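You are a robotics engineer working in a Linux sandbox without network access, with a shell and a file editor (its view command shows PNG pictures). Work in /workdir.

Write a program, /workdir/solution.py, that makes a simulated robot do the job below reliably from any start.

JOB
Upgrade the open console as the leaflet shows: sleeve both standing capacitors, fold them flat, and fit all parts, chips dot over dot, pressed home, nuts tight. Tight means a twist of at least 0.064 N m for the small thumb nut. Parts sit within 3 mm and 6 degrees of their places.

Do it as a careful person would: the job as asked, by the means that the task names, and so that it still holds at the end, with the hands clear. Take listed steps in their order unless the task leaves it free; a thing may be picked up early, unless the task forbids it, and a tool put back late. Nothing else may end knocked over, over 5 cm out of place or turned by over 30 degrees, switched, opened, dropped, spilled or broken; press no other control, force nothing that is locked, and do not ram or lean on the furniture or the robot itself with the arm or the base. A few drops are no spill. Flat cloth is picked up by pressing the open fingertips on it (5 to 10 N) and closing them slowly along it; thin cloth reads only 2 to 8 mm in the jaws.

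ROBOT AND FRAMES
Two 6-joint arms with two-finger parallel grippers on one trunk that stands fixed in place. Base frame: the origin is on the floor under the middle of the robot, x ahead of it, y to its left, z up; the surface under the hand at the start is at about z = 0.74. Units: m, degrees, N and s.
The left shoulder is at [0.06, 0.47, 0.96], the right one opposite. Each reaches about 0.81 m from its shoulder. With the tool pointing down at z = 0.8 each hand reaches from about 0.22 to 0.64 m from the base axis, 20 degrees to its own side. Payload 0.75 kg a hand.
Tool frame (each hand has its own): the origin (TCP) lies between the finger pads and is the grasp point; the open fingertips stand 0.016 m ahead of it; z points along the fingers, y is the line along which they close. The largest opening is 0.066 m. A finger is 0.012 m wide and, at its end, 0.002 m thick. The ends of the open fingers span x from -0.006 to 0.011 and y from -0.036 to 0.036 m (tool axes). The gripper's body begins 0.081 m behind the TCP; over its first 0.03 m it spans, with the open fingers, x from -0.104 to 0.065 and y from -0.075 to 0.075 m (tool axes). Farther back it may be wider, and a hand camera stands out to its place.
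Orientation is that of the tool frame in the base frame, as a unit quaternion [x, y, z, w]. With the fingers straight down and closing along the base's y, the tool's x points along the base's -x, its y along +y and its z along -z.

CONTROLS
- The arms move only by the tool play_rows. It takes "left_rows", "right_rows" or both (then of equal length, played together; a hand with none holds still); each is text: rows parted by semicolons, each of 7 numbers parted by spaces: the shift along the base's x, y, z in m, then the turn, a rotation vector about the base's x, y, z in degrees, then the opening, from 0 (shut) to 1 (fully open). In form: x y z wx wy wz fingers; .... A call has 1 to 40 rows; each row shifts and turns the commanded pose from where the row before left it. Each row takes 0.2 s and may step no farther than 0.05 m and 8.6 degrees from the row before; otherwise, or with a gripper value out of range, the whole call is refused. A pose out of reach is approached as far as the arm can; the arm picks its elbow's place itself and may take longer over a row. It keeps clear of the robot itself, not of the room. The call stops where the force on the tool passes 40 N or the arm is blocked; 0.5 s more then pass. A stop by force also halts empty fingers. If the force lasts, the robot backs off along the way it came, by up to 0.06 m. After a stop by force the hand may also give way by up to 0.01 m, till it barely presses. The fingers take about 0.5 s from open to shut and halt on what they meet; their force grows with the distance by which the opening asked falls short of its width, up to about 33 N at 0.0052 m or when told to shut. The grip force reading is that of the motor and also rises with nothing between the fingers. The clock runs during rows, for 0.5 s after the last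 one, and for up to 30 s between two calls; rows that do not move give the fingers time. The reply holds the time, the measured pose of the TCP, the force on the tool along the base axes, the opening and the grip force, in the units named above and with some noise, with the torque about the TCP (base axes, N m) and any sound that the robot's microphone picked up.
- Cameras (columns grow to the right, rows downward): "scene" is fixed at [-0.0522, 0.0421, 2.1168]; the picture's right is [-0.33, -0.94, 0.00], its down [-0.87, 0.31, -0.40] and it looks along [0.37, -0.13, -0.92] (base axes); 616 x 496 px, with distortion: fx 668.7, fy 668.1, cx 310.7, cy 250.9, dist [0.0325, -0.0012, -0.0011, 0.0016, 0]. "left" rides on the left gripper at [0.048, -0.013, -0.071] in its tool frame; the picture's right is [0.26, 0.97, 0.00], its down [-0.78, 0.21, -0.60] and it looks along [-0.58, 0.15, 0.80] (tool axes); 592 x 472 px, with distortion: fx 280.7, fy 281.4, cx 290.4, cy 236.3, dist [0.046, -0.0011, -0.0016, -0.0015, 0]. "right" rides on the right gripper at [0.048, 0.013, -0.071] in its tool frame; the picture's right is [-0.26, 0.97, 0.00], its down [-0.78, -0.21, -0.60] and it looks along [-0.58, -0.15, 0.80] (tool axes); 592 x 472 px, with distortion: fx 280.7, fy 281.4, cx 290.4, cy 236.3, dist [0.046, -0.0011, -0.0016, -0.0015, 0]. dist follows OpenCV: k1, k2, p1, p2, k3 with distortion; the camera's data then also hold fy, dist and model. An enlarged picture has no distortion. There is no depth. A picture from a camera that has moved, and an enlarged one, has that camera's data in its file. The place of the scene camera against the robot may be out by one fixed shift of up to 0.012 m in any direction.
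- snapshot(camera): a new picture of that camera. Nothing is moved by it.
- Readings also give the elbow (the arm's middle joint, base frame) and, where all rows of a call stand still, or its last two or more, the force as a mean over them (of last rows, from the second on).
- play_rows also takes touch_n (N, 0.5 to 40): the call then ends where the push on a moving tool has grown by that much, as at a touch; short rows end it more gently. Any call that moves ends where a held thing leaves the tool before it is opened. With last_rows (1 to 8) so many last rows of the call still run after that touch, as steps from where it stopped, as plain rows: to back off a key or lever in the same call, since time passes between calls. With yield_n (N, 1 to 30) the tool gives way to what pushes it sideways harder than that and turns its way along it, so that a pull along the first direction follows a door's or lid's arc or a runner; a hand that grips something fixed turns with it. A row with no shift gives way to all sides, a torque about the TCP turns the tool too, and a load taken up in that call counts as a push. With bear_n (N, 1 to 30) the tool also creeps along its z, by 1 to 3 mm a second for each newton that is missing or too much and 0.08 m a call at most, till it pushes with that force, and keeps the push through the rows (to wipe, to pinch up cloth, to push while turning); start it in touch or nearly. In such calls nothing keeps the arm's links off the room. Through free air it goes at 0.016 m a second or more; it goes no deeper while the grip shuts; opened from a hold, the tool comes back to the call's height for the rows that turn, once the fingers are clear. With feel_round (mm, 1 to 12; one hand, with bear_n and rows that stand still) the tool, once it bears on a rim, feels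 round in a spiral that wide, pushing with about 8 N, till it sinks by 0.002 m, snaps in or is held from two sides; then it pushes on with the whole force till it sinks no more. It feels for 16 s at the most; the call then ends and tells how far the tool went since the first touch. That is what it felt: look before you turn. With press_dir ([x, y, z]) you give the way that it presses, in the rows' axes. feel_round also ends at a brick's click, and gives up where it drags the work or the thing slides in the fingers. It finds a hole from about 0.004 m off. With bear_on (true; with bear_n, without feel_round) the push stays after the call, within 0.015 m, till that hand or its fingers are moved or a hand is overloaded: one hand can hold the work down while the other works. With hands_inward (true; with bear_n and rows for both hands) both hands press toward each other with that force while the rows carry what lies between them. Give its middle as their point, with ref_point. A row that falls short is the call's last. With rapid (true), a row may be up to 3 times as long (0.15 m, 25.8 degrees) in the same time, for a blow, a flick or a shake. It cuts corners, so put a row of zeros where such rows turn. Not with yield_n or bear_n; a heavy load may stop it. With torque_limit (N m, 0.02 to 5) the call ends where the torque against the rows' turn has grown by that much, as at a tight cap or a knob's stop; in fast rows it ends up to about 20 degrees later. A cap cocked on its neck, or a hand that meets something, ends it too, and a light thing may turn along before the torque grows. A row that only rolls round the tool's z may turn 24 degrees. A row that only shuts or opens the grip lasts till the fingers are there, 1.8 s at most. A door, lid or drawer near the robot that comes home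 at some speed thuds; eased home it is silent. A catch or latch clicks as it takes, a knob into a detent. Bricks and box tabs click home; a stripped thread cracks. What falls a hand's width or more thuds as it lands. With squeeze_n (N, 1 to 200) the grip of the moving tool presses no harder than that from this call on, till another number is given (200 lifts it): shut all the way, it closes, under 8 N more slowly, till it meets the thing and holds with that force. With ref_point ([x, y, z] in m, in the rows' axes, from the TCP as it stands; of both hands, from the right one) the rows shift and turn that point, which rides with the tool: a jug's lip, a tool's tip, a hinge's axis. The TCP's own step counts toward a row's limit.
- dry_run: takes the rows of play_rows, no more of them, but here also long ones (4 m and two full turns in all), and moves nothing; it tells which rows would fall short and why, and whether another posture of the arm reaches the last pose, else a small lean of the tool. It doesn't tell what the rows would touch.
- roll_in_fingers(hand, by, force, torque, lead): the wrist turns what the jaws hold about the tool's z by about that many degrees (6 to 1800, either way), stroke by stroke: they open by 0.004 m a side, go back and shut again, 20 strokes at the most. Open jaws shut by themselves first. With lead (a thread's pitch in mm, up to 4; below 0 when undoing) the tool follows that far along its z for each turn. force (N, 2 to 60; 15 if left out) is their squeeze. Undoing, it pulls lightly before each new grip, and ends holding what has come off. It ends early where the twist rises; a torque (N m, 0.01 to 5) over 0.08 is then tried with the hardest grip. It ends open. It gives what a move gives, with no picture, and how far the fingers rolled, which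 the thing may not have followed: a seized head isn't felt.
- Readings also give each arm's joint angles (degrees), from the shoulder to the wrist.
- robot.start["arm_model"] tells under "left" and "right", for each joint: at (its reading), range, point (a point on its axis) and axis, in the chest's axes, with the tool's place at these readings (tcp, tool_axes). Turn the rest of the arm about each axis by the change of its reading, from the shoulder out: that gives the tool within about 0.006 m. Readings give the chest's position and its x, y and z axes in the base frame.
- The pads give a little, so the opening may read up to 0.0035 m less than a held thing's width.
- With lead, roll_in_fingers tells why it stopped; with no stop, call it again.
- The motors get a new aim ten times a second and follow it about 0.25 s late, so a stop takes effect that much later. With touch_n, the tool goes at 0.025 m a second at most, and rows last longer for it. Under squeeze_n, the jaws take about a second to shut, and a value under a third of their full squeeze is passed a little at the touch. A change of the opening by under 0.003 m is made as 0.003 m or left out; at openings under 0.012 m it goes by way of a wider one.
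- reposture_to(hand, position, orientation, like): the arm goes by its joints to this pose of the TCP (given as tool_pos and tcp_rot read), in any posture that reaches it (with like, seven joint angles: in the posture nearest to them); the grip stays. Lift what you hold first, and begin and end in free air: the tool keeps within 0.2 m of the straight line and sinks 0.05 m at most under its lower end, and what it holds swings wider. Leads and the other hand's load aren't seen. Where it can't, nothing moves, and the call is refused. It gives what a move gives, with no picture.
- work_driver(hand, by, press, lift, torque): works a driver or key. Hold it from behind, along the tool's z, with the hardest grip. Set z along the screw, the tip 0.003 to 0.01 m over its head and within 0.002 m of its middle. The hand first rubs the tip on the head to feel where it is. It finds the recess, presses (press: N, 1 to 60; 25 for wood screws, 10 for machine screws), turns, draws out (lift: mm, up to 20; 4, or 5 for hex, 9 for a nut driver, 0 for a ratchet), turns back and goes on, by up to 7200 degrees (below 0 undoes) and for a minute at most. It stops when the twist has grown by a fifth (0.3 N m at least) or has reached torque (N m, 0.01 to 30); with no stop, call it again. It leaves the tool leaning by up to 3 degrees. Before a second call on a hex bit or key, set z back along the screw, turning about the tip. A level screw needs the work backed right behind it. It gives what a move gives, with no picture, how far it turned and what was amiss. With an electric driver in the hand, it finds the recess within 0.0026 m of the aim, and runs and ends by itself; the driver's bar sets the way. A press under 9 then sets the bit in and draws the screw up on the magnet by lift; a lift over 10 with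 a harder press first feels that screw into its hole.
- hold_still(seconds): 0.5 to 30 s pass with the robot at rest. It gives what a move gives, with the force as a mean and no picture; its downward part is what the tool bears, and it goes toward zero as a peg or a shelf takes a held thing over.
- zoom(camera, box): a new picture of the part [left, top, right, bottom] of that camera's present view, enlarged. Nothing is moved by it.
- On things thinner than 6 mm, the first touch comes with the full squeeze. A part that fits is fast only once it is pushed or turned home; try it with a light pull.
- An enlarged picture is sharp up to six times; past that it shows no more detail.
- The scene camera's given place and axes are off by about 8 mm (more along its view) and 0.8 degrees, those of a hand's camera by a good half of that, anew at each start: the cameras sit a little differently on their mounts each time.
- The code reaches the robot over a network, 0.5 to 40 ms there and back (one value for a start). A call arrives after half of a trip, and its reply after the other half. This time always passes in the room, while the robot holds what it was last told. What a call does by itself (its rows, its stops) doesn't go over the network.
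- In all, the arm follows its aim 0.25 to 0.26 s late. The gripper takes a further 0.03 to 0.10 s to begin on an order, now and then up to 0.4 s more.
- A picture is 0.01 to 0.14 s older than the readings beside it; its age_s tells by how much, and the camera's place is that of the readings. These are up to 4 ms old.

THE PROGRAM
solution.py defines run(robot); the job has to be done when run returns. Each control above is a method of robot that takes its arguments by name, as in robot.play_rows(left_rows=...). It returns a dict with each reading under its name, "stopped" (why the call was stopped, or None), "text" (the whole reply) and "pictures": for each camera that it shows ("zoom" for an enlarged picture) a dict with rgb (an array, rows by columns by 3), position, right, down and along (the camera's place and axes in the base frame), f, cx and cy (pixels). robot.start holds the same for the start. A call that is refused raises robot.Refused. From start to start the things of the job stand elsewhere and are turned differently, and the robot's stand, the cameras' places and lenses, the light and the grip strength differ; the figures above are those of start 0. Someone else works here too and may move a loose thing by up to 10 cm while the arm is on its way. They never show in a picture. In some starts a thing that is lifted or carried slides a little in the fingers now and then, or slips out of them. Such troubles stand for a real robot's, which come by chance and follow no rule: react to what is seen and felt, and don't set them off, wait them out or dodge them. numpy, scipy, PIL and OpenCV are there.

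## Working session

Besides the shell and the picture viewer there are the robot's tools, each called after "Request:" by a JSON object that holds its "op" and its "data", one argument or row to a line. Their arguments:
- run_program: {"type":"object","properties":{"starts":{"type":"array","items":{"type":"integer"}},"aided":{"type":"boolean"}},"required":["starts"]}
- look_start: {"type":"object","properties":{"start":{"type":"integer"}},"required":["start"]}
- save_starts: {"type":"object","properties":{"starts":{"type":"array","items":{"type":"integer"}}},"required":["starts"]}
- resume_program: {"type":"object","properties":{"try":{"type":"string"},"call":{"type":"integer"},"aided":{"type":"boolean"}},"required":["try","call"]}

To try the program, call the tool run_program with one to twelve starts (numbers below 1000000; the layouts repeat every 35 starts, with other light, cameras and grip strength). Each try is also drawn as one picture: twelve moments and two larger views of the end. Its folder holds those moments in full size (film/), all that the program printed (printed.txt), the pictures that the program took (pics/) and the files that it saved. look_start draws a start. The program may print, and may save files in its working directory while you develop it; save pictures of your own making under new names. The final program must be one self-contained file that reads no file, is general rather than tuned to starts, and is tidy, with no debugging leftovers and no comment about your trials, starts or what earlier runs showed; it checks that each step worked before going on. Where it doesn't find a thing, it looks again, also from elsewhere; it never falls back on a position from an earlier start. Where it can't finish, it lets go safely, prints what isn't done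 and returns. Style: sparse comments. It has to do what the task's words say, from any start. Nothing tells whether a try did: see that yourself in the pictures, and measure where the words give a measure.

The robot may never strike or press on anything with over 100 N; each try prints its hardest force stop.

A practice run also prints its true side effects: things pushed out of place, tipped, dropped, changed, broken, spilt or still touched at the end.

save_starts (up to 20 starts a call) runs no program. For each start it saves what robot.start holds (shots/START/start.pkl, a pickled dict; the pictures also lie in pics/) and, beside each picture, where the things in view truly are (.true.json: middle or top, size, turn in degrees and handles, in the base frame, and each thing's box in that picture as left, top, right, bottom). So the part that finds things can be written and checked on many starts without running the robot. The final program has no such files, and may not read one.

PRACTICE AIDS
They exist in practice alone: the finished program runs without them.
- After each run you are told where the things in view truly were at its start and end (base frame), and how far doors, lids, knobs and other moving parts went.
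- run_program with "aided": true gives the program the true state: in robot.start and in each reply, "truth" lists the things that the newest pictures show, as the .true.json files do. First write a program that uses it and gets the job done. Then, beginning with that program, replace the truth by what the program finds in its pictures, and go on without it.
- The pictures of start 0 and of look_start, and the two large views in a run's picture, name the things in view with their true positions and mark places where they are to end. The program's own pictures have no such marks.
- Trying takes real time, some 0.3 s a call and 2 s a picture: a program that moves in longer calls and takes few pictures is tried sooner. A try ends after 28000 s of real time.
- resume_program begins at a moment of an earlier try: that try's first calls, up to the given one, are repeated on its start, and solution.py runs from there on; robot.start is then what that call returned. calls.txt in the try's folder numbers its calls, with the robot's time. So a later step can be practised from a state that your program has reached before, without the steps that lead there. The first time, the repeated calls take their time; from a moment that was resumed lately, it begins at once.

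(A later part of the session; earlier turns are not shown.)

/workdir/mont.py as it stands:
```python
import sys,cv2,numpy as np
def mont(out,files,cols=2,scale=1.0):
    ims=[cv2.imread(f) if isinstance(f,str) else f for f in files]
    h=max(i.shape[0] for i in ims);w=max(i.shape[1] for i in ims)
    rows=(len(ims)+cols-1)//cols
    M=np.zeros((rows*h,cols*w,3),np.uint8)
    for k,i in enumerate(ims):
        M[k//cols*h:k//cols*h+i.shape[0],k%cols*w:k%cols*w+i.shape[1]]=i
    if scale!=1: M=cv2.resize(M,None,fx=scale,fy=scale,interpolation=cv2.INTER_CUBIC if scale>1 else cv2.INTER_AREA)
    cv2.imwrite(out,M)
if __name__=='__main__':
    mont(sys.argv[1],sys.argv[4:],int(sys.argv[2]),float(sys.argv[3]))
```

View /tmp/m.png

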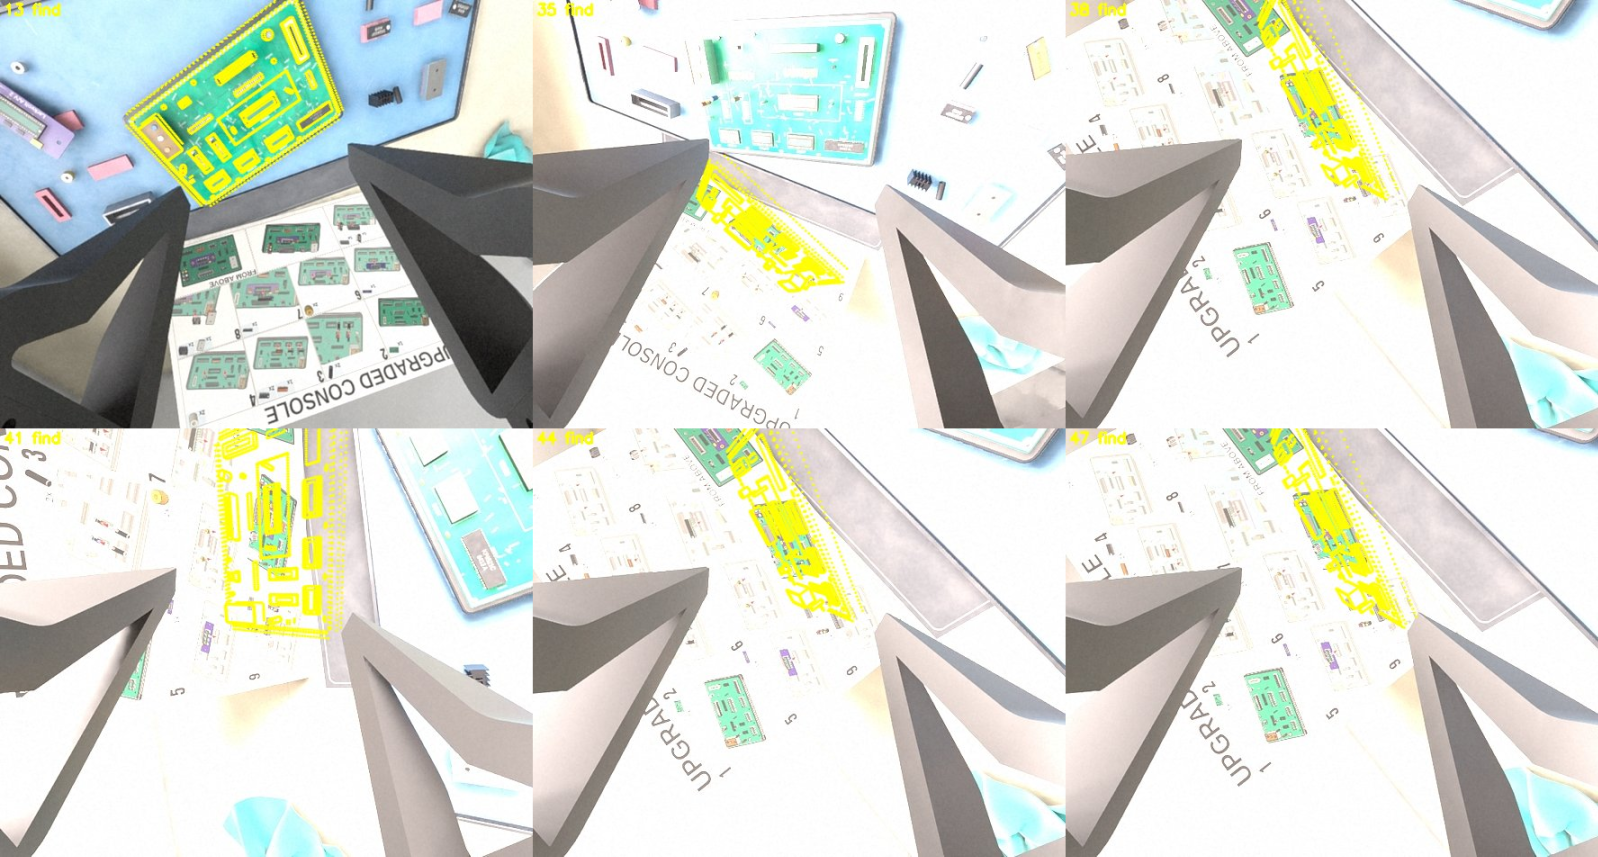

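```bash
cd /workdir; ls runs/015_start22/pics/*.png | head -40; d=runs/015_start22/pics; python3 mont.py /tmp/m.png 3 0.9 $d/000_scene.png $d/000_left.png $d/000_right.png $(ls $d/*left*.png | sed -n 2,4p); cat $d/000_left.json
```

```text
runs/015_start22/pics/000_left.png
runs/015_start22/pics/000_right.png
runs/015_start22/pics/000_scene.png
runs/015_start22/pics/005_zoom.png
runs/015_start22/pics/007_zoom.png
runs/015_start22/pics/009_zoom.png
runs/015_start22/pics/011_zoom.png
runs/015_start22/pics/015_zoom.png
runs/015_start22/pics/019_zoom.png
runs/015_start22/pics/023_zoom.png
runs/015_start22/pics/027_zoom.png
runs/015_start22/pics/031_zoom.png
runs/015_start22/pics/035_zoom.png
runs/015_start22/pics/038_zoom.png
runs/015_start22/pics/043_zoom.png
runs/015_start22/pics/047_zoom.png
runs/015_start22/pics/051_zoom.png
runs/015_start22/pics/054_zoom.png
runs/015_start22/pics/058_zoom.png
runs/015_start22/pics/061_zoom.png
runs/015_start22/pics/065_zoom.png
runs/015_start22/pics/069_zoom.png
runs/015_start22/pics/072_zoom.png
runs/015_start22/pics/076_zoom.png
runs/015_start22/pics/080_zoom.png
runs/015_start22/pics/083_zoom.png
runs/015_start22/pics/087_zoom.png
runs/015_start22/pics/090_zoom.png
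runs/015_start22/pics/094_zoom.png
runs/015_start22/pics/097_zoom.png
runs/015_start22/pics/101_zoom.png
runs/015_start22/pics/104_zoom.png
{"position": [0.2421, -0.007, 1.1162], "right": [-0.2547, 0.9669, 0.0129], "down": [0.7786, 0.1972, 0.5957], "along": [0.5735, 0.1618, -0.8031], "f": 280.7, "cx": 290.4, "cy": 236.3, "fy": 281.4, "dist": [0.046, -0.0011, -0.0016, -0.0015, 0], "model": "radial", "age_s": 0.12}
```

View /tmp/m.png

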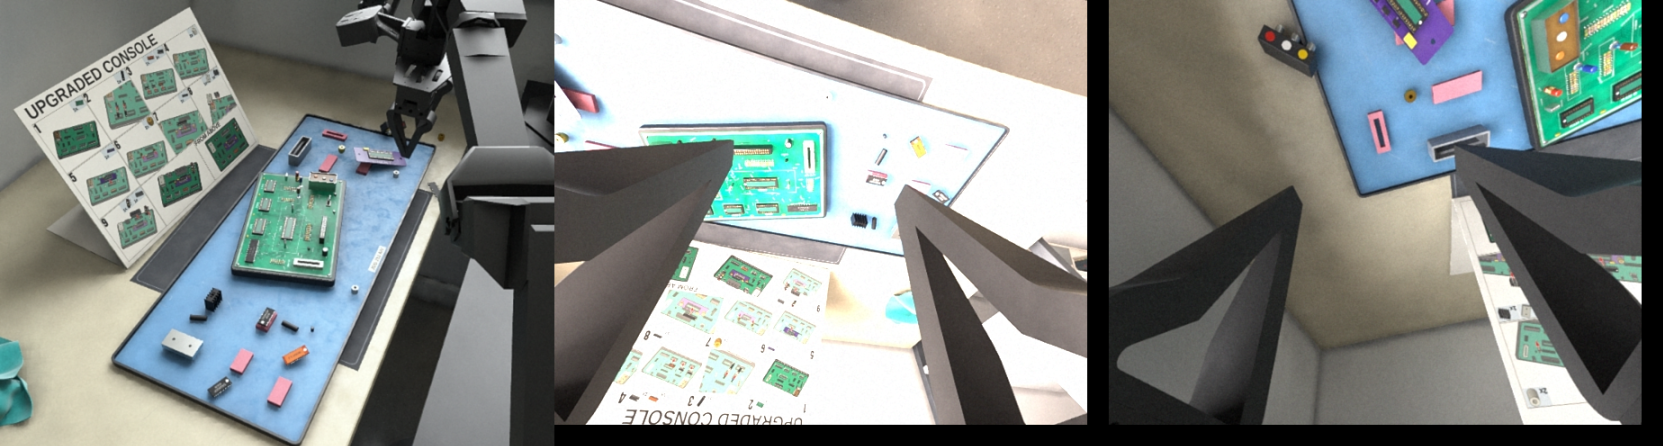

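```bash
cd /workdir; cat src/a_base.py src/b_shape.py
```

```text
import contextlib
import functools
import itertools
import re

import cv2
import numpy as np
from scipy.optimize import linear_sum_assignment, linprog
from scipy.spatial.transform import Rotation
import spy  #dev

cv2.setNumThreads(1)

# Lengths are in millimetres and angles in radians; only the robot's controls use metres and degrees.
DEG = np.pi / 180
EX, EY, EZ = np.eye(3)


def rot(axis, angle=1.0):
    return cv2.Rodrigues(np.asarray(axis, float) * angle)[0]


def rotvec(R):
    return Rotation.from_matrix(R).as_rotvec()


def pose(R=None, p=(0, 0, 0)):
    M = np.eye(4)
    M[:3, 3] = p
    if R is not None:
        M[:3, :3] = R
    return M


def shift(*p):
    return pose(None, np.ravel(p))


def inv(M):
    return pose(M[:3, :3].T, -M[:3, :3].T @ M[:3, 3])


def apply(M, P):
    return np.asarray(P) @ M[:3, :3].T + M[:3, 3]


def twist(x):
    return pose(rot(x[3:]), x[:3])


def untwist(M):
    return np.r_[M[:3, 3], rotvec(M[:3, :3])]


def norm(v):
    return np.linalg.norm(v, axis=-1)


def unit(v):
    return v / (norm(v)[..., None] + 1e-12)


def angle(a, b):
    return np.arccos(np.clip(np.sum(unit(a) * unit(b), -1), -1, 1))


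def swing(a, b):
    """The shortest turn that takes direction a to direction b."""
    return rot(unit(np.cross(a, b)), angle(a, b))


def apart(A, B):
    d = untwist(inv(A) @ B)
    return norm(d[:3]), norm(d[3:])


def blend(A, B, s):
    turn = rot(rotvec(B[:3, :3] @ A[:3, :3].T), s)
    return pose(turn @ A[:3, :3], A[:3, 3] + s * (B[:3, 3] - A[:3, 3]))
from a_base import *


# ---------------------------------------------------------------- shapes and pictures

def corners(lo, hi):
    return np.array([[x, y, z] for x in (lo[0], hi[0]) for y in (lo[1], hi[1]) for z in (lo[2], hi[2])], float)


def lattice(lo, hi, step):
    """Points on the faces of a box."""
    axes = [np.linspace(a, b, int(np.ceil((b - a) / step)) + 1) for a, b in zip(lo, hi)]
    P = np.stack(np.meshgrid(*axes), -1).reshape(-1, 3)
    return P[np.any((P <= np.array(lo) + 1e-6) | (P >= np.array(hi) - 1e-6), 1)]


class Piece:
    """A box or a cylinder; with no thickness along its axis, a marking on a face.

    tone is +1 where it is brighter than what lies round it, -1 where darker and 0 where either.
    """

    def __init__(self, lo, hi, tone=0, paint=None, axis=2, round_=False, facing=1, weight=1.0, corner=0.0):
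        self.lo, self.hi = np.array(lo, float), np.array(hi, float)
        self.tone, self.paint, self.axis, self.round = tone, paint, axis, round_
        self.facing, self.weight, self.corner = facing, weight, corner
        self.flat, self.middle = self.hi[axis] - self.lo[axis] < 1e-6, (self.lo + self.hi) / 2
        self.points = corners(self.lo, self.hi)
        if round_:
            square = (self.points - self.middle) * np.where(np.arange(3) != axis, 0.5 ** 0.5, 1)
            self.points = np.concatenate([square @ rot(np.eye(3)[axis], k * 22.5 * DEG) for k in range(4)]) + self.middle

    def skin(self):
        P = lattice(self.lo, self.hi, 3) - self.middle
        if self.round:
            across = np.arange(3) != self.axis
            P[:, across] *= np.minimum((self.hi - self.middle)[across] / (norm(P[:, across])[:, None] + 1e-9), 1)
        return P + self.middle

    def placed(self, M, weight):
        """A copy, moved by a pose that keeps its sides about parallel to the axes."""
        R = np.round(M[:3, :3])
        middle, half = apply(M, self.middle), np.abs(R) @ (self.hi - self.lo) / 2
        axis = int(np.argmax(np.abs(R[:, self.axis])))
        return Piece(middle - half, middle + half, self.tone, self.paint, axis, self.round,
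                     self.facing * int(R[axis, self.axis]), self.weight * weight, self.corner)


def box(x, y, z, *args, **kw):
    spans = [s if np.ndim(s) else (-s / 2, s / 2) for s in (x, y, z)]
    return Piece([s[0] for s in spans], [s[1] for s in spans], *args, **kw)


def span(middle, size):
    return middle - size / 2, middle + size / 2


def rod(a, b, diameter, ends, *args, axis=2, **kw):
    spans = [span(a, diameter), span(b, diameter)]
    spans.insert(axis, ends if np.ndim(ends) else (ends, ends))
    return box(*spans, *args, axis=axis, round_=True, **kw)


class Shape:
    """Points along the edges of a set of pieces, and which of them an eye sees."""

    def __init__(self, pieces, step=1.5, most=40):
        self.pieces, self.step, self.most = pieces, step, most
        rows = []
        for k, p in enumerate(pieces):
            if p.weight:
                rows += [np.r_[row, k] for row in (self._rims(p) if p.round else self._borders(p))]
        rows = np.array(rows)
        self.point, self.along, self.face_a, self.face_b = (rows[:, i:i + 3] for i in (0, 3, 6, 9))
        self.owner = rows[:, 12].astype(int)
        self.tone = np.array([p.tone for p in pieces])
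        self.weight = np.array([p.weight for p in pieces])
        self.flat = np.array([p.flat for p in pieces])
        self.size = np.array([np.sort(p.hi - p.lo)[1] for p in pieces])
        self.solids = [p for p, size in zip(pieces, self.size) if size > 1.9 and not p.flat]
        self.lo = np.min([p.lo for p in pieces], 0)
        self.hi = np.max([p.hi for p in pieces], 0)

    def _borders(self, p):
        E = np.eye(3)
        for i in range(3):
            j, k = (i + 1) % 3, (i + 2) % 3
            if j == p.axis:
                j, k = k, j
            margin = p.corner if i != p.axis else 0
            length = p.hi[i] - p.lo[i] - 2 * margin
            if length < 0.5:
                continue
            n = int(np.clip(length / self.step, 1, self.most))
            for sj in (-1, 1):
                for sk in ((p.facing,) if p.flat else (-1, 1)):
                    at = p.middle + (sj * E[j] + sk * E[k]) * (p.hi - p.lo) / 2
                    if i == p.axis:
                        at -= (sj * E[j] + sk * E[k]) * p.corner * 0.2
                    for s in (np.arange(n) + 0.5) / n - 0.5:
                        yield np.r_[at + s * length * E[i], E[i], sk * E[k], sj * E[j]]

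    def _rims(self, p):
        E = np.eye(3)
        i, j, k = p.axis, (p.axis + 1) % 3, (p.axis + 2) % 3
        radius = (p.hi[j] - p.lo[j]) / 2
        n = 4 * int(np.clip(np.ceil(1.6 * radius / self.step), 1, 10))
        for si in ((p.facing,) if p.flat else (-1, 1)):
            for a in (np.arange(n) + 0.5) * 2 * np.pi / n:
                out = np.cos(a) * E[j] + np.sin(a) * E[k]
                at = p.middle + si * E[i] * (p.hi - p.lo) / 2 + radius * out
                yield np.r_[at, np.cross(E[i], out), si * E[i], out]

    def hides(self, eye, points, margin=0.0):
        """Which of the points lie behind a solid piece, seen from the eye."""
        hidden = np.zeros(len(points), bool)
        ray = eye - points
        ray[np.abs(ray) < 1e-6] = 1e-6
        start = 0.25 / norm(ray)
        for p in self.solids:
            grow = margin - 0.04
            a, b = (p.lo - grow - points) / ray, (p.hi + grow - points) / ray
            near, far = np.minimum(a, b), np.maximum(a, b)
            enter = np.maximum(np.maximum(near[:, 0], near[:, 1]), np.maximum(near[:, 2], start))
            leave = np.minimum(np.minimum(far[:, 0], far[:, 1]), np.minimum(far[:, 2], 1))
            hit = enter < leave
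            if p.round and hit.any():
                across = [i for i in range(3) if i != p.axis]
                o, d = (points[hit] - p.middle)[:, across], ray[hit][:, across]
                t = np.clip(-np.sum(o * d, 1) / np.sum(d * d, 1), enter[hit], leave[hit])
                hit[hit] = norm(o + t[:, None] * d) < (p.hi - p.lo)[across[0]] / 2 + grow
            hidden |= hit
        return hidden

    def edges(self, eye, keep=None):
        """Seen edge points: place, direction, way out of the piece, tone, weight, size and piece."""
        ray = unit(eye - self.point)
        a, b = np.sum(ray * self.face_a, 1), np.sum(ray * self.face_b, 1)
        flat = self.flat[self.owner]
        seen = np.where(flat, a > 0.2, np.maximum(a, b) > 0.02)
        crease = ~flat & (np.minimum(a, b) > 0.02)
        out = np.where((flat | (a > b))[:, None], self.face_b, self.face_a)
        parts = [(self.point[seen], self.along[seen], out[seen], crease[seen], self.owner[seen])]
        for k, p in enumerate(self.pieces):
            if p.round and not p.flat and p.weight:
                axis, middle = np.eye(3)[p.axis], p.middle
                length, radius = (p.hi - p.lo) @ axis, (p.hi - p.lo)[p.axis - 1] / 2
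                to_eye = (eye - middle) * (1 - axis)
                c = radius / (norm(to_eye) + 1e-9)
                if c < 0.9:
                    n = max(1, int(length / self.step))
                    run = ((np.arange(n) + 0.5) / n - 0.5)[:, None] * length * axis + middle
                    for side in (-1, 1):
                        o = c * unit(to_eye) + side * np.sqrt(1 - c * c) * np.cross(axis, unit(to_eye))
                        parts.append((run + radius * o, np.tile(axis, (n, 1)), np.tile(o, (n, 1)),
                                      np.zeros(n, bool), np.full(n, k)))
        P, along, out, crease, owner = (np.concatenate(c) for c in zip(*parts))
        use = np.arange(len(P)) if keep is None else np.flatnonzero(keep(P))
        use = use[~self.hides(eye, P[use])]
        crease, owner = crease[use], owner[use]
        return (P[use], along[use], out[use], np.where(crease, 0, self.tone[owner]),
                self.weight[owner] * np.where(crease, 0.35, 1), self.size[owner], owner)


class View:
    """A picture without distortion, with the camera's pose and a mask of what is in the way."""

    def __init__(self, picture, camera):
        self.rgb = np.asarray(picture['rgb'])
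        self.f, self.middle = picture['f'], np.array([picture['cx'], picture['cy']])
        self.camera = camera
        self.blocked = np.zeros(self.rgb.shape[:2], np.uint8)
        self._soft = {}

    def soft(self, sigma):
        sigma = 2 ** (round(2 * np.log2(max(sigma, 0.7))) / 2)
        if sigma not in self._soft:
            self._soft[sigma] = cv2.GaussianBlur(self.rgb.astype(np.float32), (0, 0), sigma)
        return self._soft[sigma]

    def shrunk(self, share):
        rgb = cv2.resize(self.rgb, None, fx=share, fy=share, interpolation=cv2.INTER_AREA)
        cx, cy = (self.middle + 0.5) * share - 0.5
        small = View({'rgb': rgb, 'f': self.f * share, 'cx': cx, 'cy': cy}, self.camera)
        small.blocked = cv2.resize(self.blocked, rgb.shape[1::-1], interpolation=cv2.INTER_NEAREST)
        return small

    def pixel(self, c):
        return c[..., :2] / np.maximum(c[..., 2:], 1.0) * self.f + self.middle

    def project(self, P):
        return self.pixel(apply(inv(self.camera), P))

    def rays(self, u):
        flat = (np.asarray(u, float) - self.middle) / self.f
        return np.concatenate([flat, np.ones_like(flat[..., :1])], -1) @ self.camera[:3, :3].T

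    def on_level(self, u, z):
        d, eye = self.rays(u), self.camera[:3, 3]
        return eye + d * (z - eye[2]) / np.minimum(d[..., 2:], -0.05)

    def fill(self, canvas, M, points, value, corner=(0, 0)):
        """Paints the outline of a convex body onto a canvas that starts at the given pixel."""
        c = (apply(M, points) - self.camera[:3, 3]) @ self.camera[:3, :3]
        if c[:, 2].min() < 10:
            a, b = c[c[:, 2] >= 10][:, None], c[c[:, 2] < 10]
            c = np.r_[a[:, 0], (a + (b - a) * (a[..., 2:] - 10) / (a - b)[..., 2:]).reshape(-1, 3)]
        if len(c):
            u = np.round(8 * (self.pixel(c) - corner)).astype(np.int32)
            cv2.fillConvexPoly(canvas, cv2.convexHull(u), value, cv2.LINE_8, 3)

    def free(self, u, border=3):
        h, w = self.blocked.shape
        x, y = u[..., 0], u[..., 1]
        inside = (x > border) & (x < w - 1 - border) & (y > border) & (y < h - 1 - border)
        return inside & (self.blocked[np.clip(y, 0, h - 1).astype(int), np.clip(x, 0, w - 1).astype(int)] == 0)


def sample(image, u):
    u = u.astype(np.float32)
    return cv2.remap(image, u[..., 0], u[..., 1], cv2.INTER_LINEAR, borderMode=cv2.BORDER_REPLICATE)


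def project_edges(view, local, P, along, out):
    """Pixels of edge points and their outward normals in the picture; local is the shape's pose in the camera."""
    c = apply(local, P)
    u = view.pixel(c)
    t = unit(view.pixel(c + 0.1 * along @ local[:3, :3].T) - u)
    n = np.c_[t[:, 1], -t[:, 0]]
    n *= np.where(np.sum((view.pixel(c + 0.1 * out @ local[:3, :3].T) - u) * n, 1) < 0, -1, 1)[:, None]
    return c, u, n


def find_steps(view, u, n, tone, stride, reach=6):
    """Offsets along n, in pixels, and strengths of the three clearest steps in colour near each point."""
    d = np.arange(-reach - 2, reach + 3) * stride
    line = u[:, None] + d[None, :, None] * n[:, None]
    aside = 1.3 * stride * np.c_[n[:, 1], -n[:, 0]][:, None]
    image = view.soft(0.7 * stride)
    v = (sample(image, line) + sample(image, line + aside) + sample(image, line - aside)) / 3
    g = v[:, :-2] - v[:, 2:]
    size = np.sqrt(np.mean(g * g, 2))
    mean = (v[:, :-2] + v[:, 2:]) / 2
    contrast = np.sqrt(np.mean((g / (0.7 * mean + 0.3 * mean.mean(2, keepdims=True) + 14)) ** 2, 2))[:, 1:-1]
    contrast *= np.where(g[:, 1:-1].sum(2) * tone[:, None] < 0, 0.2, 1)
    a, b, c = size[:, :-2], size[:, 1:-1], size[:, 2:]
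    strength = np.where((b >= a) & (b > c), contrast ** 2 / (contrast ** 2 + 0.09 ** 2), 0)
    offset = d[2:-2] + stride * 0.5 * (a - c) / np.minimum(a - 2 * b + c, -1e-6)
    rank = np.argsort(-strength * (1 + contrast), 1)[:, :3]
    return np.take_along_axis(offset, rank, 1), np.take_along_axis(strength, rank, 1)


class Fit:
    def __init__(self, M, score=0.0, seen=0.0, info=None):
        self.pose, self.score, self.seen = M, score, seen
        self.info = np.zeros((6, 6)) if info is None else info


def stiffness(mm, degrees):
    """Information matrix of a pose that is known to so many mm and degrees."""
    return np.diag(1 / np.r_[np.broadcast_to(mm, 3), np.broadcast_to(degrees, 3) * DEG] ** 2)


def fit_edges(shape, view, M, reach, prior=None, anchor=None, finest=1.0, screens=()):
    """Moves the pose M until the shape's edges lie on the picture's, searching within reach pixels at first.

    prior (in the shape's axes) holds the pose near anchor. screens are (shape, pose) that may hide it.
    """
    anchor = M if anchor is None else anchor
    prior = stiffness(30, 30) if prior is None else prior
    to_camera = inv(view.camera)
    strides = [max(reach / 6, finest)]
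    while strides[-1] > finest:
        strides.append(max(strides[-1] / 1.8, finest))
    result = Fit(M)
    for stride in [strides[0]] + strides + [finest]:
        local = to_camera @ M
        P, along, out, tone, weight, size, owner = shape.edges(
            inv(local)[:3, 3], lambda P: view.free(view.pixel(apply(local, P))))
        c, u, n = project_edges(view, local, P, along, out)
        use = size * view.f / c[:, 2] > (2.5 * stride if stride > finest else 1.0)
        for other, place in screens:
            use &= ~other.hides(apply(inv(place), view.camera[:3, 3]), apply(inv(place) @ M, P), 0.5)
        if use.sum() < 8:
            return Fit(M)
        P, tone, weight, c, u, n, owner = (v[use] for v in (P, tone, weight, c, u, n, owner))
        offset, strength = find_steps(view, u, n, tone, stride)
        pull = np.c_[n, -np.sum(n * c[:, :2], 1) / c[:, 2]] * view.f / c[:, 2:] @ local[:3, :3]
        J = np.c_[pull, np.cross(P, pull)]
        off_anchor, x = untwist(inv(anchor) @ M), np.zeros(6)
        for sigma in np.array([3.5, 2.5, 1.7, 1.2, 0.9]) * stride:
            w = strength * np.exp(-0.5 * ((offset - (J @ x)[:, None]) / sigma) ** 2)
            total = w.sum(1) + 1e-9
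            trust = weight * total / (total + 0.15) / (3 * stride) ** 2
            info = J.T * trust @ J
            x = np.linalg.solve(info + prior, J.T @ (trust * np.sum(w * offset, 1) / total) - prior @ off_anchor)
        M = M @ twist(x)
        support = np.max(strength * np.exp(-0.5 * ((offset - (J @ x)[:, None]) / (1.2 * stride)) ** 2), 1)
        result = Fit(M, weight @ support / weight.sum(), weight.sum(), info)
    return result


class Matcher:
    """Slides outlines over a coarse map of a picture's steps in colour."""

    WAYS = 16

    def __init__(self, view, stride, pad=60):
        self.view, self.stride = view, max(stride, 1.0)
        h, w = view.blocked.shape
        grid = np.stack(np.meshgrid(np.arange(w / self.stride), np.arange(h / self.stride)), -1) * self.stride
        image = sample(view.soft(0.6 * self.stride), grid)
        mean = cv2.blur(image, (3, 3))
        scale = 0.7 * mean + 0.3 * mean.mean(2, keepdims=True) + 14
        gx, gy = (cv2.Sobel(image, cv2.CV_32F, *d, ksize=3, scale=0.25) / scale for d in ((1, 0), (0, 1)))
        xx, xy, yy = np.mean(gx * gx, 2), np.mean(gx * gy, 2), np.mean(gy * gy, 2)
        free, total, (dx, dy) = view.free(grid), xx + yy + 1e-9, (gx.sum(2), gy.sum(2))
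        self.pad, (h, w) = pad, free.shape
        self.maps = np.full((3, self.WAYS, h + 2 * pad, w + 2 * pad), 51, np.uint8)
        inner = self.maps[..., pad:pad + h, pad:pad + w]
        for k in range(self.WAYS // 2):
            c, s = float(np.cos(2 * np.pi * k / self.WAYS)), float(np.sin(2 * np.pi * k / self.WAYS))
            square = c * c * xx + 2 * c * s * xy + s * s * yy
            step = np.where(free, square / (square + 0.1 ** 2) * np.square(square / total), 0.25)
            weak, falls = np.where(free, 0.2 * step, step), c * dx + s * dy < 0
            for tone, seen in enumerate((np.where(falls, weak, step), step, np.where(falls, step, weak))):
                inner[tone, k] = inner[2 - tone, k + self.WAYS // 2] = np.uint8(255 * seen + 0.5)

    def way(self, n):
        return np.round(np.arctan2(n[..., 1], n[..., 0]) / (2 * np.pi) * self.WAYS).astype(int) % self.WAYS

    def support(self, u, n, tone):
        at = np.clip(np.round(u / self.stride).astype(int) + self.pad, 0, np.array(self.maps.shape[:1:-1]) - 1)
        return self.maps[tone + 1, self.way(n), at[..., 1], at[..., 0]] / 255

    def match(self, shape, M, radius, level=True):
        """The best place for the shape within radius of M, and its score; level keeps its height."""
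        view = self.view
        local = inv(view.camera) @ M
        P, along, out, tone, weight, size, _ = shape.edges(inv(local)[:3, 3])
        c, u, n = project_edges(view, local, P, along, out)
        middle = apply(M, (shape.lo + shape.hi) / 2)
        depth = max(apply(inv(view.camera), middle)[2], 10)
        use = size * view.f / depth > 1.5 * self.stride
        r = int(np.clip(radius * view.f / depth / self.stride, 1, self.pad // 2 - 1))
        if use.sum() < 6:
            return 0.0, M
        h, w = self.maps.shape[2:]
        at = np.clip(np.round(u[use] / self.stride).astype(int) + self.pad, r, [w - 1 - r, h - 1 - r])
        first = (((tone[use] + 1) * self.WAYS + self.way(n[use])) * h + at[:, 1]) * w + at[:, 0]
        dy, dx = np.mgrid[-r:r + 1, -r:r + 1].reshape(2, -1)
        score = weight[use] @ self.maps.ravel()[first[:, None] + dy * w + dx] / (255 * weight[use].sum())
        k = np.argmax(score * (1 - 0.1 * (dx * dx + dy * dy) / r ** 2))
        u = view.project(middle) + self.stride * np.array([dx[k], dy[k]])
        there = view.on_level(u, middle[2]) if level else view.camera[:3, 3] + depth * view.rays(u)
        return score[k], shift(there - middle) @ M


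def track(shape, view, M, radius, prior, turns=(0,), screens=(), level=True, grain=0.8):
    """Finds a shape that lies within radius of M, turned about the vertical by about one of the given angles."""
    middle = apply(M, (shape.lo + shape.hi) / 2)
    matcher = Matcher(view, max(grain, radius / 25) * view.f / max(apply(inv(view.camera), middle)[2], 50))
    found = [matcher.match(shape, shift(middle) @ pose(rot(EZ, t * DEG)) @ shift(-middle) @ M, radius, level) for t in turns]
    return fit_edges(shape, view, max(found, key=lambda f: f[0])[1], 2.5 * matcher.stride, prior, screens=screens)
```

```bash
cd /workdir; cat > dev/t60.py <<'E'
import glob, cv2, numpy as np, re
seen={}
for d in sorted(glob.glob('runs/*_start*'))+sorted(glob.glob('shots/*')):
    s=int(re.findall(r'\d+',d)[-1])
    if s in seen: continue
    out=[]
    for c in ('scene','left','right'):
        f=glob.glob(d+'/pics/000_%s.png'%c)
        if not f: break
        im=cv2.imread(f[0]).astype(float)
        out.append('%s mean %3.0f sat %.2f'%(c,im.mean(),(im.max(2)>=253).mean()))
    else:
        seen[s]=out
for s in sorted(seen): print(s,' | '.join(seen[s]))
for f in sorted(glob.glob('runs/015_start22/pics/*.png')):
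    im=cv2.imread(f).astype(float); print(f[-12:], im.shape, round(im.mean()), round((im.max(2)>=253).mean(),2))
E
python3 dev/t60.py; ls shots
```

```text
0 scene mean 124 sat 0.03 | left mean 125 sat 0.01 | right mean 119 sat 0.00
1 scene mean 150 sat 0.06 | left mean 156 sat 0.27 | right mean 140 sat 0.04
2 scene mean 129 sat 0.03 | left mean 127 sat 0.08 | right mean 116 sat 0.00
3 scene mean 129 sat 0.00 | left mean 133 sat 0.07 | right mean 118 sat 0.01
4 scene mean 114 sat 0.00 | left mean 109 sat 0.00 | right mean 111 sat 0.00
5 scene mean 139 sat 0.02 | left mean 120 sat 0.00 | right mean 139 sat 0.04
6 scene mean 115 sat 0.01 | left mean 126 sat 0.01 | right mean 115 sat 0.04
7 scene mean 118 sat 0.02 | left mean 114 sat 0.00 | right mean 113 sat 0.01
8 scene mean 113 sat 0.00 | left mean 127 sat 0.07 | right mean 115 sat 0.00
9 scene mean 130 sat 0.05 | left mean 121 sat 0.03 | right mean 116 sat 0.02
10 scene mean  98 sat 0.00 | left mean 103 sat 0.00 | right mean 104 sat 0.00
11 scene mean  98 sat 0.00 | left mean 119 sat 0.00 | right mean  89 sat 0.00
12 scene mean 120 sat 0.03 | left mean 137 sat 0.09 | right mean 103 sat 0.00
13 scene mean 122 sat 0.04 | left mean 110 sat 0.00 | right mean 126 sat 0.05
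14 scene mean 121 sat 0.02 | left mean 112 sat 0.00 | right mean  88 sat 0.00
15 scene mean 127 sat 0.00 | left mean 120 sat 0.00 | right mean 109 sat 0.00
16 scene mean 121 sat 0.00 | left mean 133 sat 0.07 | right mean 124 sat 0.02
17 scene mean 113 sat 0.00 | left mean 138 sat 0.05 | right mean 103 sat 0.01
18 scene mean 112 sat 0.00 | left mean 137 sat 0.23 | right mean 109 sat 0.00
19 scene mean 141 sat 0.03 | left mean 117 sat 0.03 | right mean 109 sat 0.06
20 scene mean 143 sat 0.05 | left mean 126 sat 0.03 | right mean 122 sat 0.02
21 scene mean 108 sat 0.00 | left mean 105 sat 0.00 | right mean 107 sat 0.00
22 scene mean 128 sat 0.00 | left mean 194 sat 0.50 | right mean 111 sat 0.03
23 scene mean 130 sat 0.02 | left mean 119 sat 0.02 | right mean 100 sat 0.02
24 scene mean 121 sat 0.00 | left mean 114 sat 0.00 | right mean 128 sat 0.02
35 scene mean 126 sat 0.03 | left mean 113 sat 0.00 | right mean 105 sat 0.00
39 scene mean 108 sat 0.00 | left mean 113 sat 0.00 | right mean 111 sat 0.00
50 scene mean 113 sat 0.00 | left mean 116 sat 0.00 | right mean 117 sat 0.06
75 scene mean 132 sat 0.02 | left mean 122 sat 0.00 | right mean 126 sat 0.03
76 scene mean 118 sat 0.00 | left mean 118 sat 0.00 | right mean 118 sat 0.03
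78 scene mean 128 sat 0.05 | left mean 133 sat 0.08 | right mean 112 sat 0.00
79 scene mean 117 sat 0.01 | left mean 132 sat 0.06 | right mean 107 sat 0.00
83 scene mean 118 sat 0.00 | left mean 114 sat 0.00 | right mean 118 sat 0.00
84 scene mean 109 sat 0.01 | left mean 112 sat 0.04 | right mean 106 sat 0.00
86 scene mean 107 sat 0.00 | left mean 125 sat 0.07 | right mean 116 sat 0.00
105 scene mean 123 sat 0.03 | left mean 110 sat 0.02 | right mean 117 sat 0.05
107 scene mean 110 sat 0.00 | left mean 120 sat 0.00 | right mean 117 sat 0.00
111 scene mean 111 sat 0.00 | left mean 110 sat 0.00 | right mean 119 sat 0.01
113 scene mean 120 sat 0.10 | left mean 105 sat 0.00 | right mean 114 sat 0.02
114 scene mean 123 sat 0.00 | left mean 121 sat 0.02 | right mean 116 sat 0.00
142 scene mean 107 sat 0.00 | left mean 105 sat 0.00 | right mean 134 sat 0.12
146 scene mean 129 sat 0.00 | left mean 117 sat 0.00 | right mean 130 sat 0.03
148 scene mean 132 sat 0.04 | left mean 124 sat 0.05 | right mean 101 sat 0.00
151 scene mean 114 sat 0.00 | left mean  94 sat 0.00 | right mean 102 sat 0.00
152 scene mean 152 sat 0.13 | left mean 104 sat 0.00 | right mean 114 sat 0.01
175 scene mean 126 sat 0.01 | left mean 118 sat 0.01 | right mean 148 sat 0.08
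181 scene mean 112 sat 0.00 | left mean 118 sat 0.05 | right mean  95 sat 0.00
188 scene mean 114 sat 0.02 | left mean 122 sat 0.05 | right mean 100 sat 0.00
192 scene mean 120 sat 0.00 | left mean 121 sat 0.00 | right mean 118 sat 0.04
210 scene mean 120 sat 0.04 | left mean 108 sat 0.05 | right mean  95 sat 0.00
216 scene mean 122 sat 0.06 | left mean 130 sat 0.06 | right mean 105 sat 0.00
223 scene mean 107 sat 0.00 | left mean 119 sat 0.00 | right mean 114 sat 0.00
000_left.png (472, 592, 3) 194 0.5
00_right.png (472, 592, 3) 111 0.03
00_scene.png (496, 616, 3) 128 0.0
005_zoom.png (476, 592, 3) 101 0.05
007_zoom.png (476, 592, 3) 101 0.02
009_zoom.png (476, 592, 3) 173 0.36
011_zoom.png (476, 592, 3) 197 0.49
015_zoom.png (476, 592, 3) 149 0.25
019_zoom.png (476, 592, 3) 142 0.24
023_zoom.png (476, 592, 3) 124 0.14
027_zoom.png (476, 592, 3) 127 0.14
031_zoom.png (476, 592, 3) 138 0.2
035_zoom.png (476, 592, 3) 124 0.17
038_zoom.png (476, 592, 3) 130 0.17
043_zoom.png (476, 592, 3) 213 0.59
047_zoom.png (476, 592, 3) 218 0.57
051_zoom.png (476, 592, 3) 225 0.64
054_zoom.png (476, 592, 3) 222 0.59
058_zoom.png (476, 592, 3) 220 0.58
061_zoom.png (476, 592, 3) 227 0.64
065_zoom.png (476, 592, 3) 208 0.57
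069_zoom.png (476, 592, 3) 222 0.62
072_zoom.png (476, 592, 3) 212 0.54
076_zoom.png (476, 592, 3) 216 0.57
080_zoom.png (476, 592, 3) 230 0.66
083_zoom.png (476, 592, 3) 220 0.61
087_zoom.png (476, 592, 3) 213 0.59
090_zoom.png (476, 592, 3) 223 0.64
094_zoom.png (476, 592, 3) 220 0.6
097_zoom.png (476, 592, 3) 227 0.66
101_zoom.png (476, 592, 3) 224 0.63
104_zoom.png (476, 592, 3) 217 0.6
0
1
10
11
12
13
14
15
16
17
18
19
2
3
4
5
6
7
8
9
```

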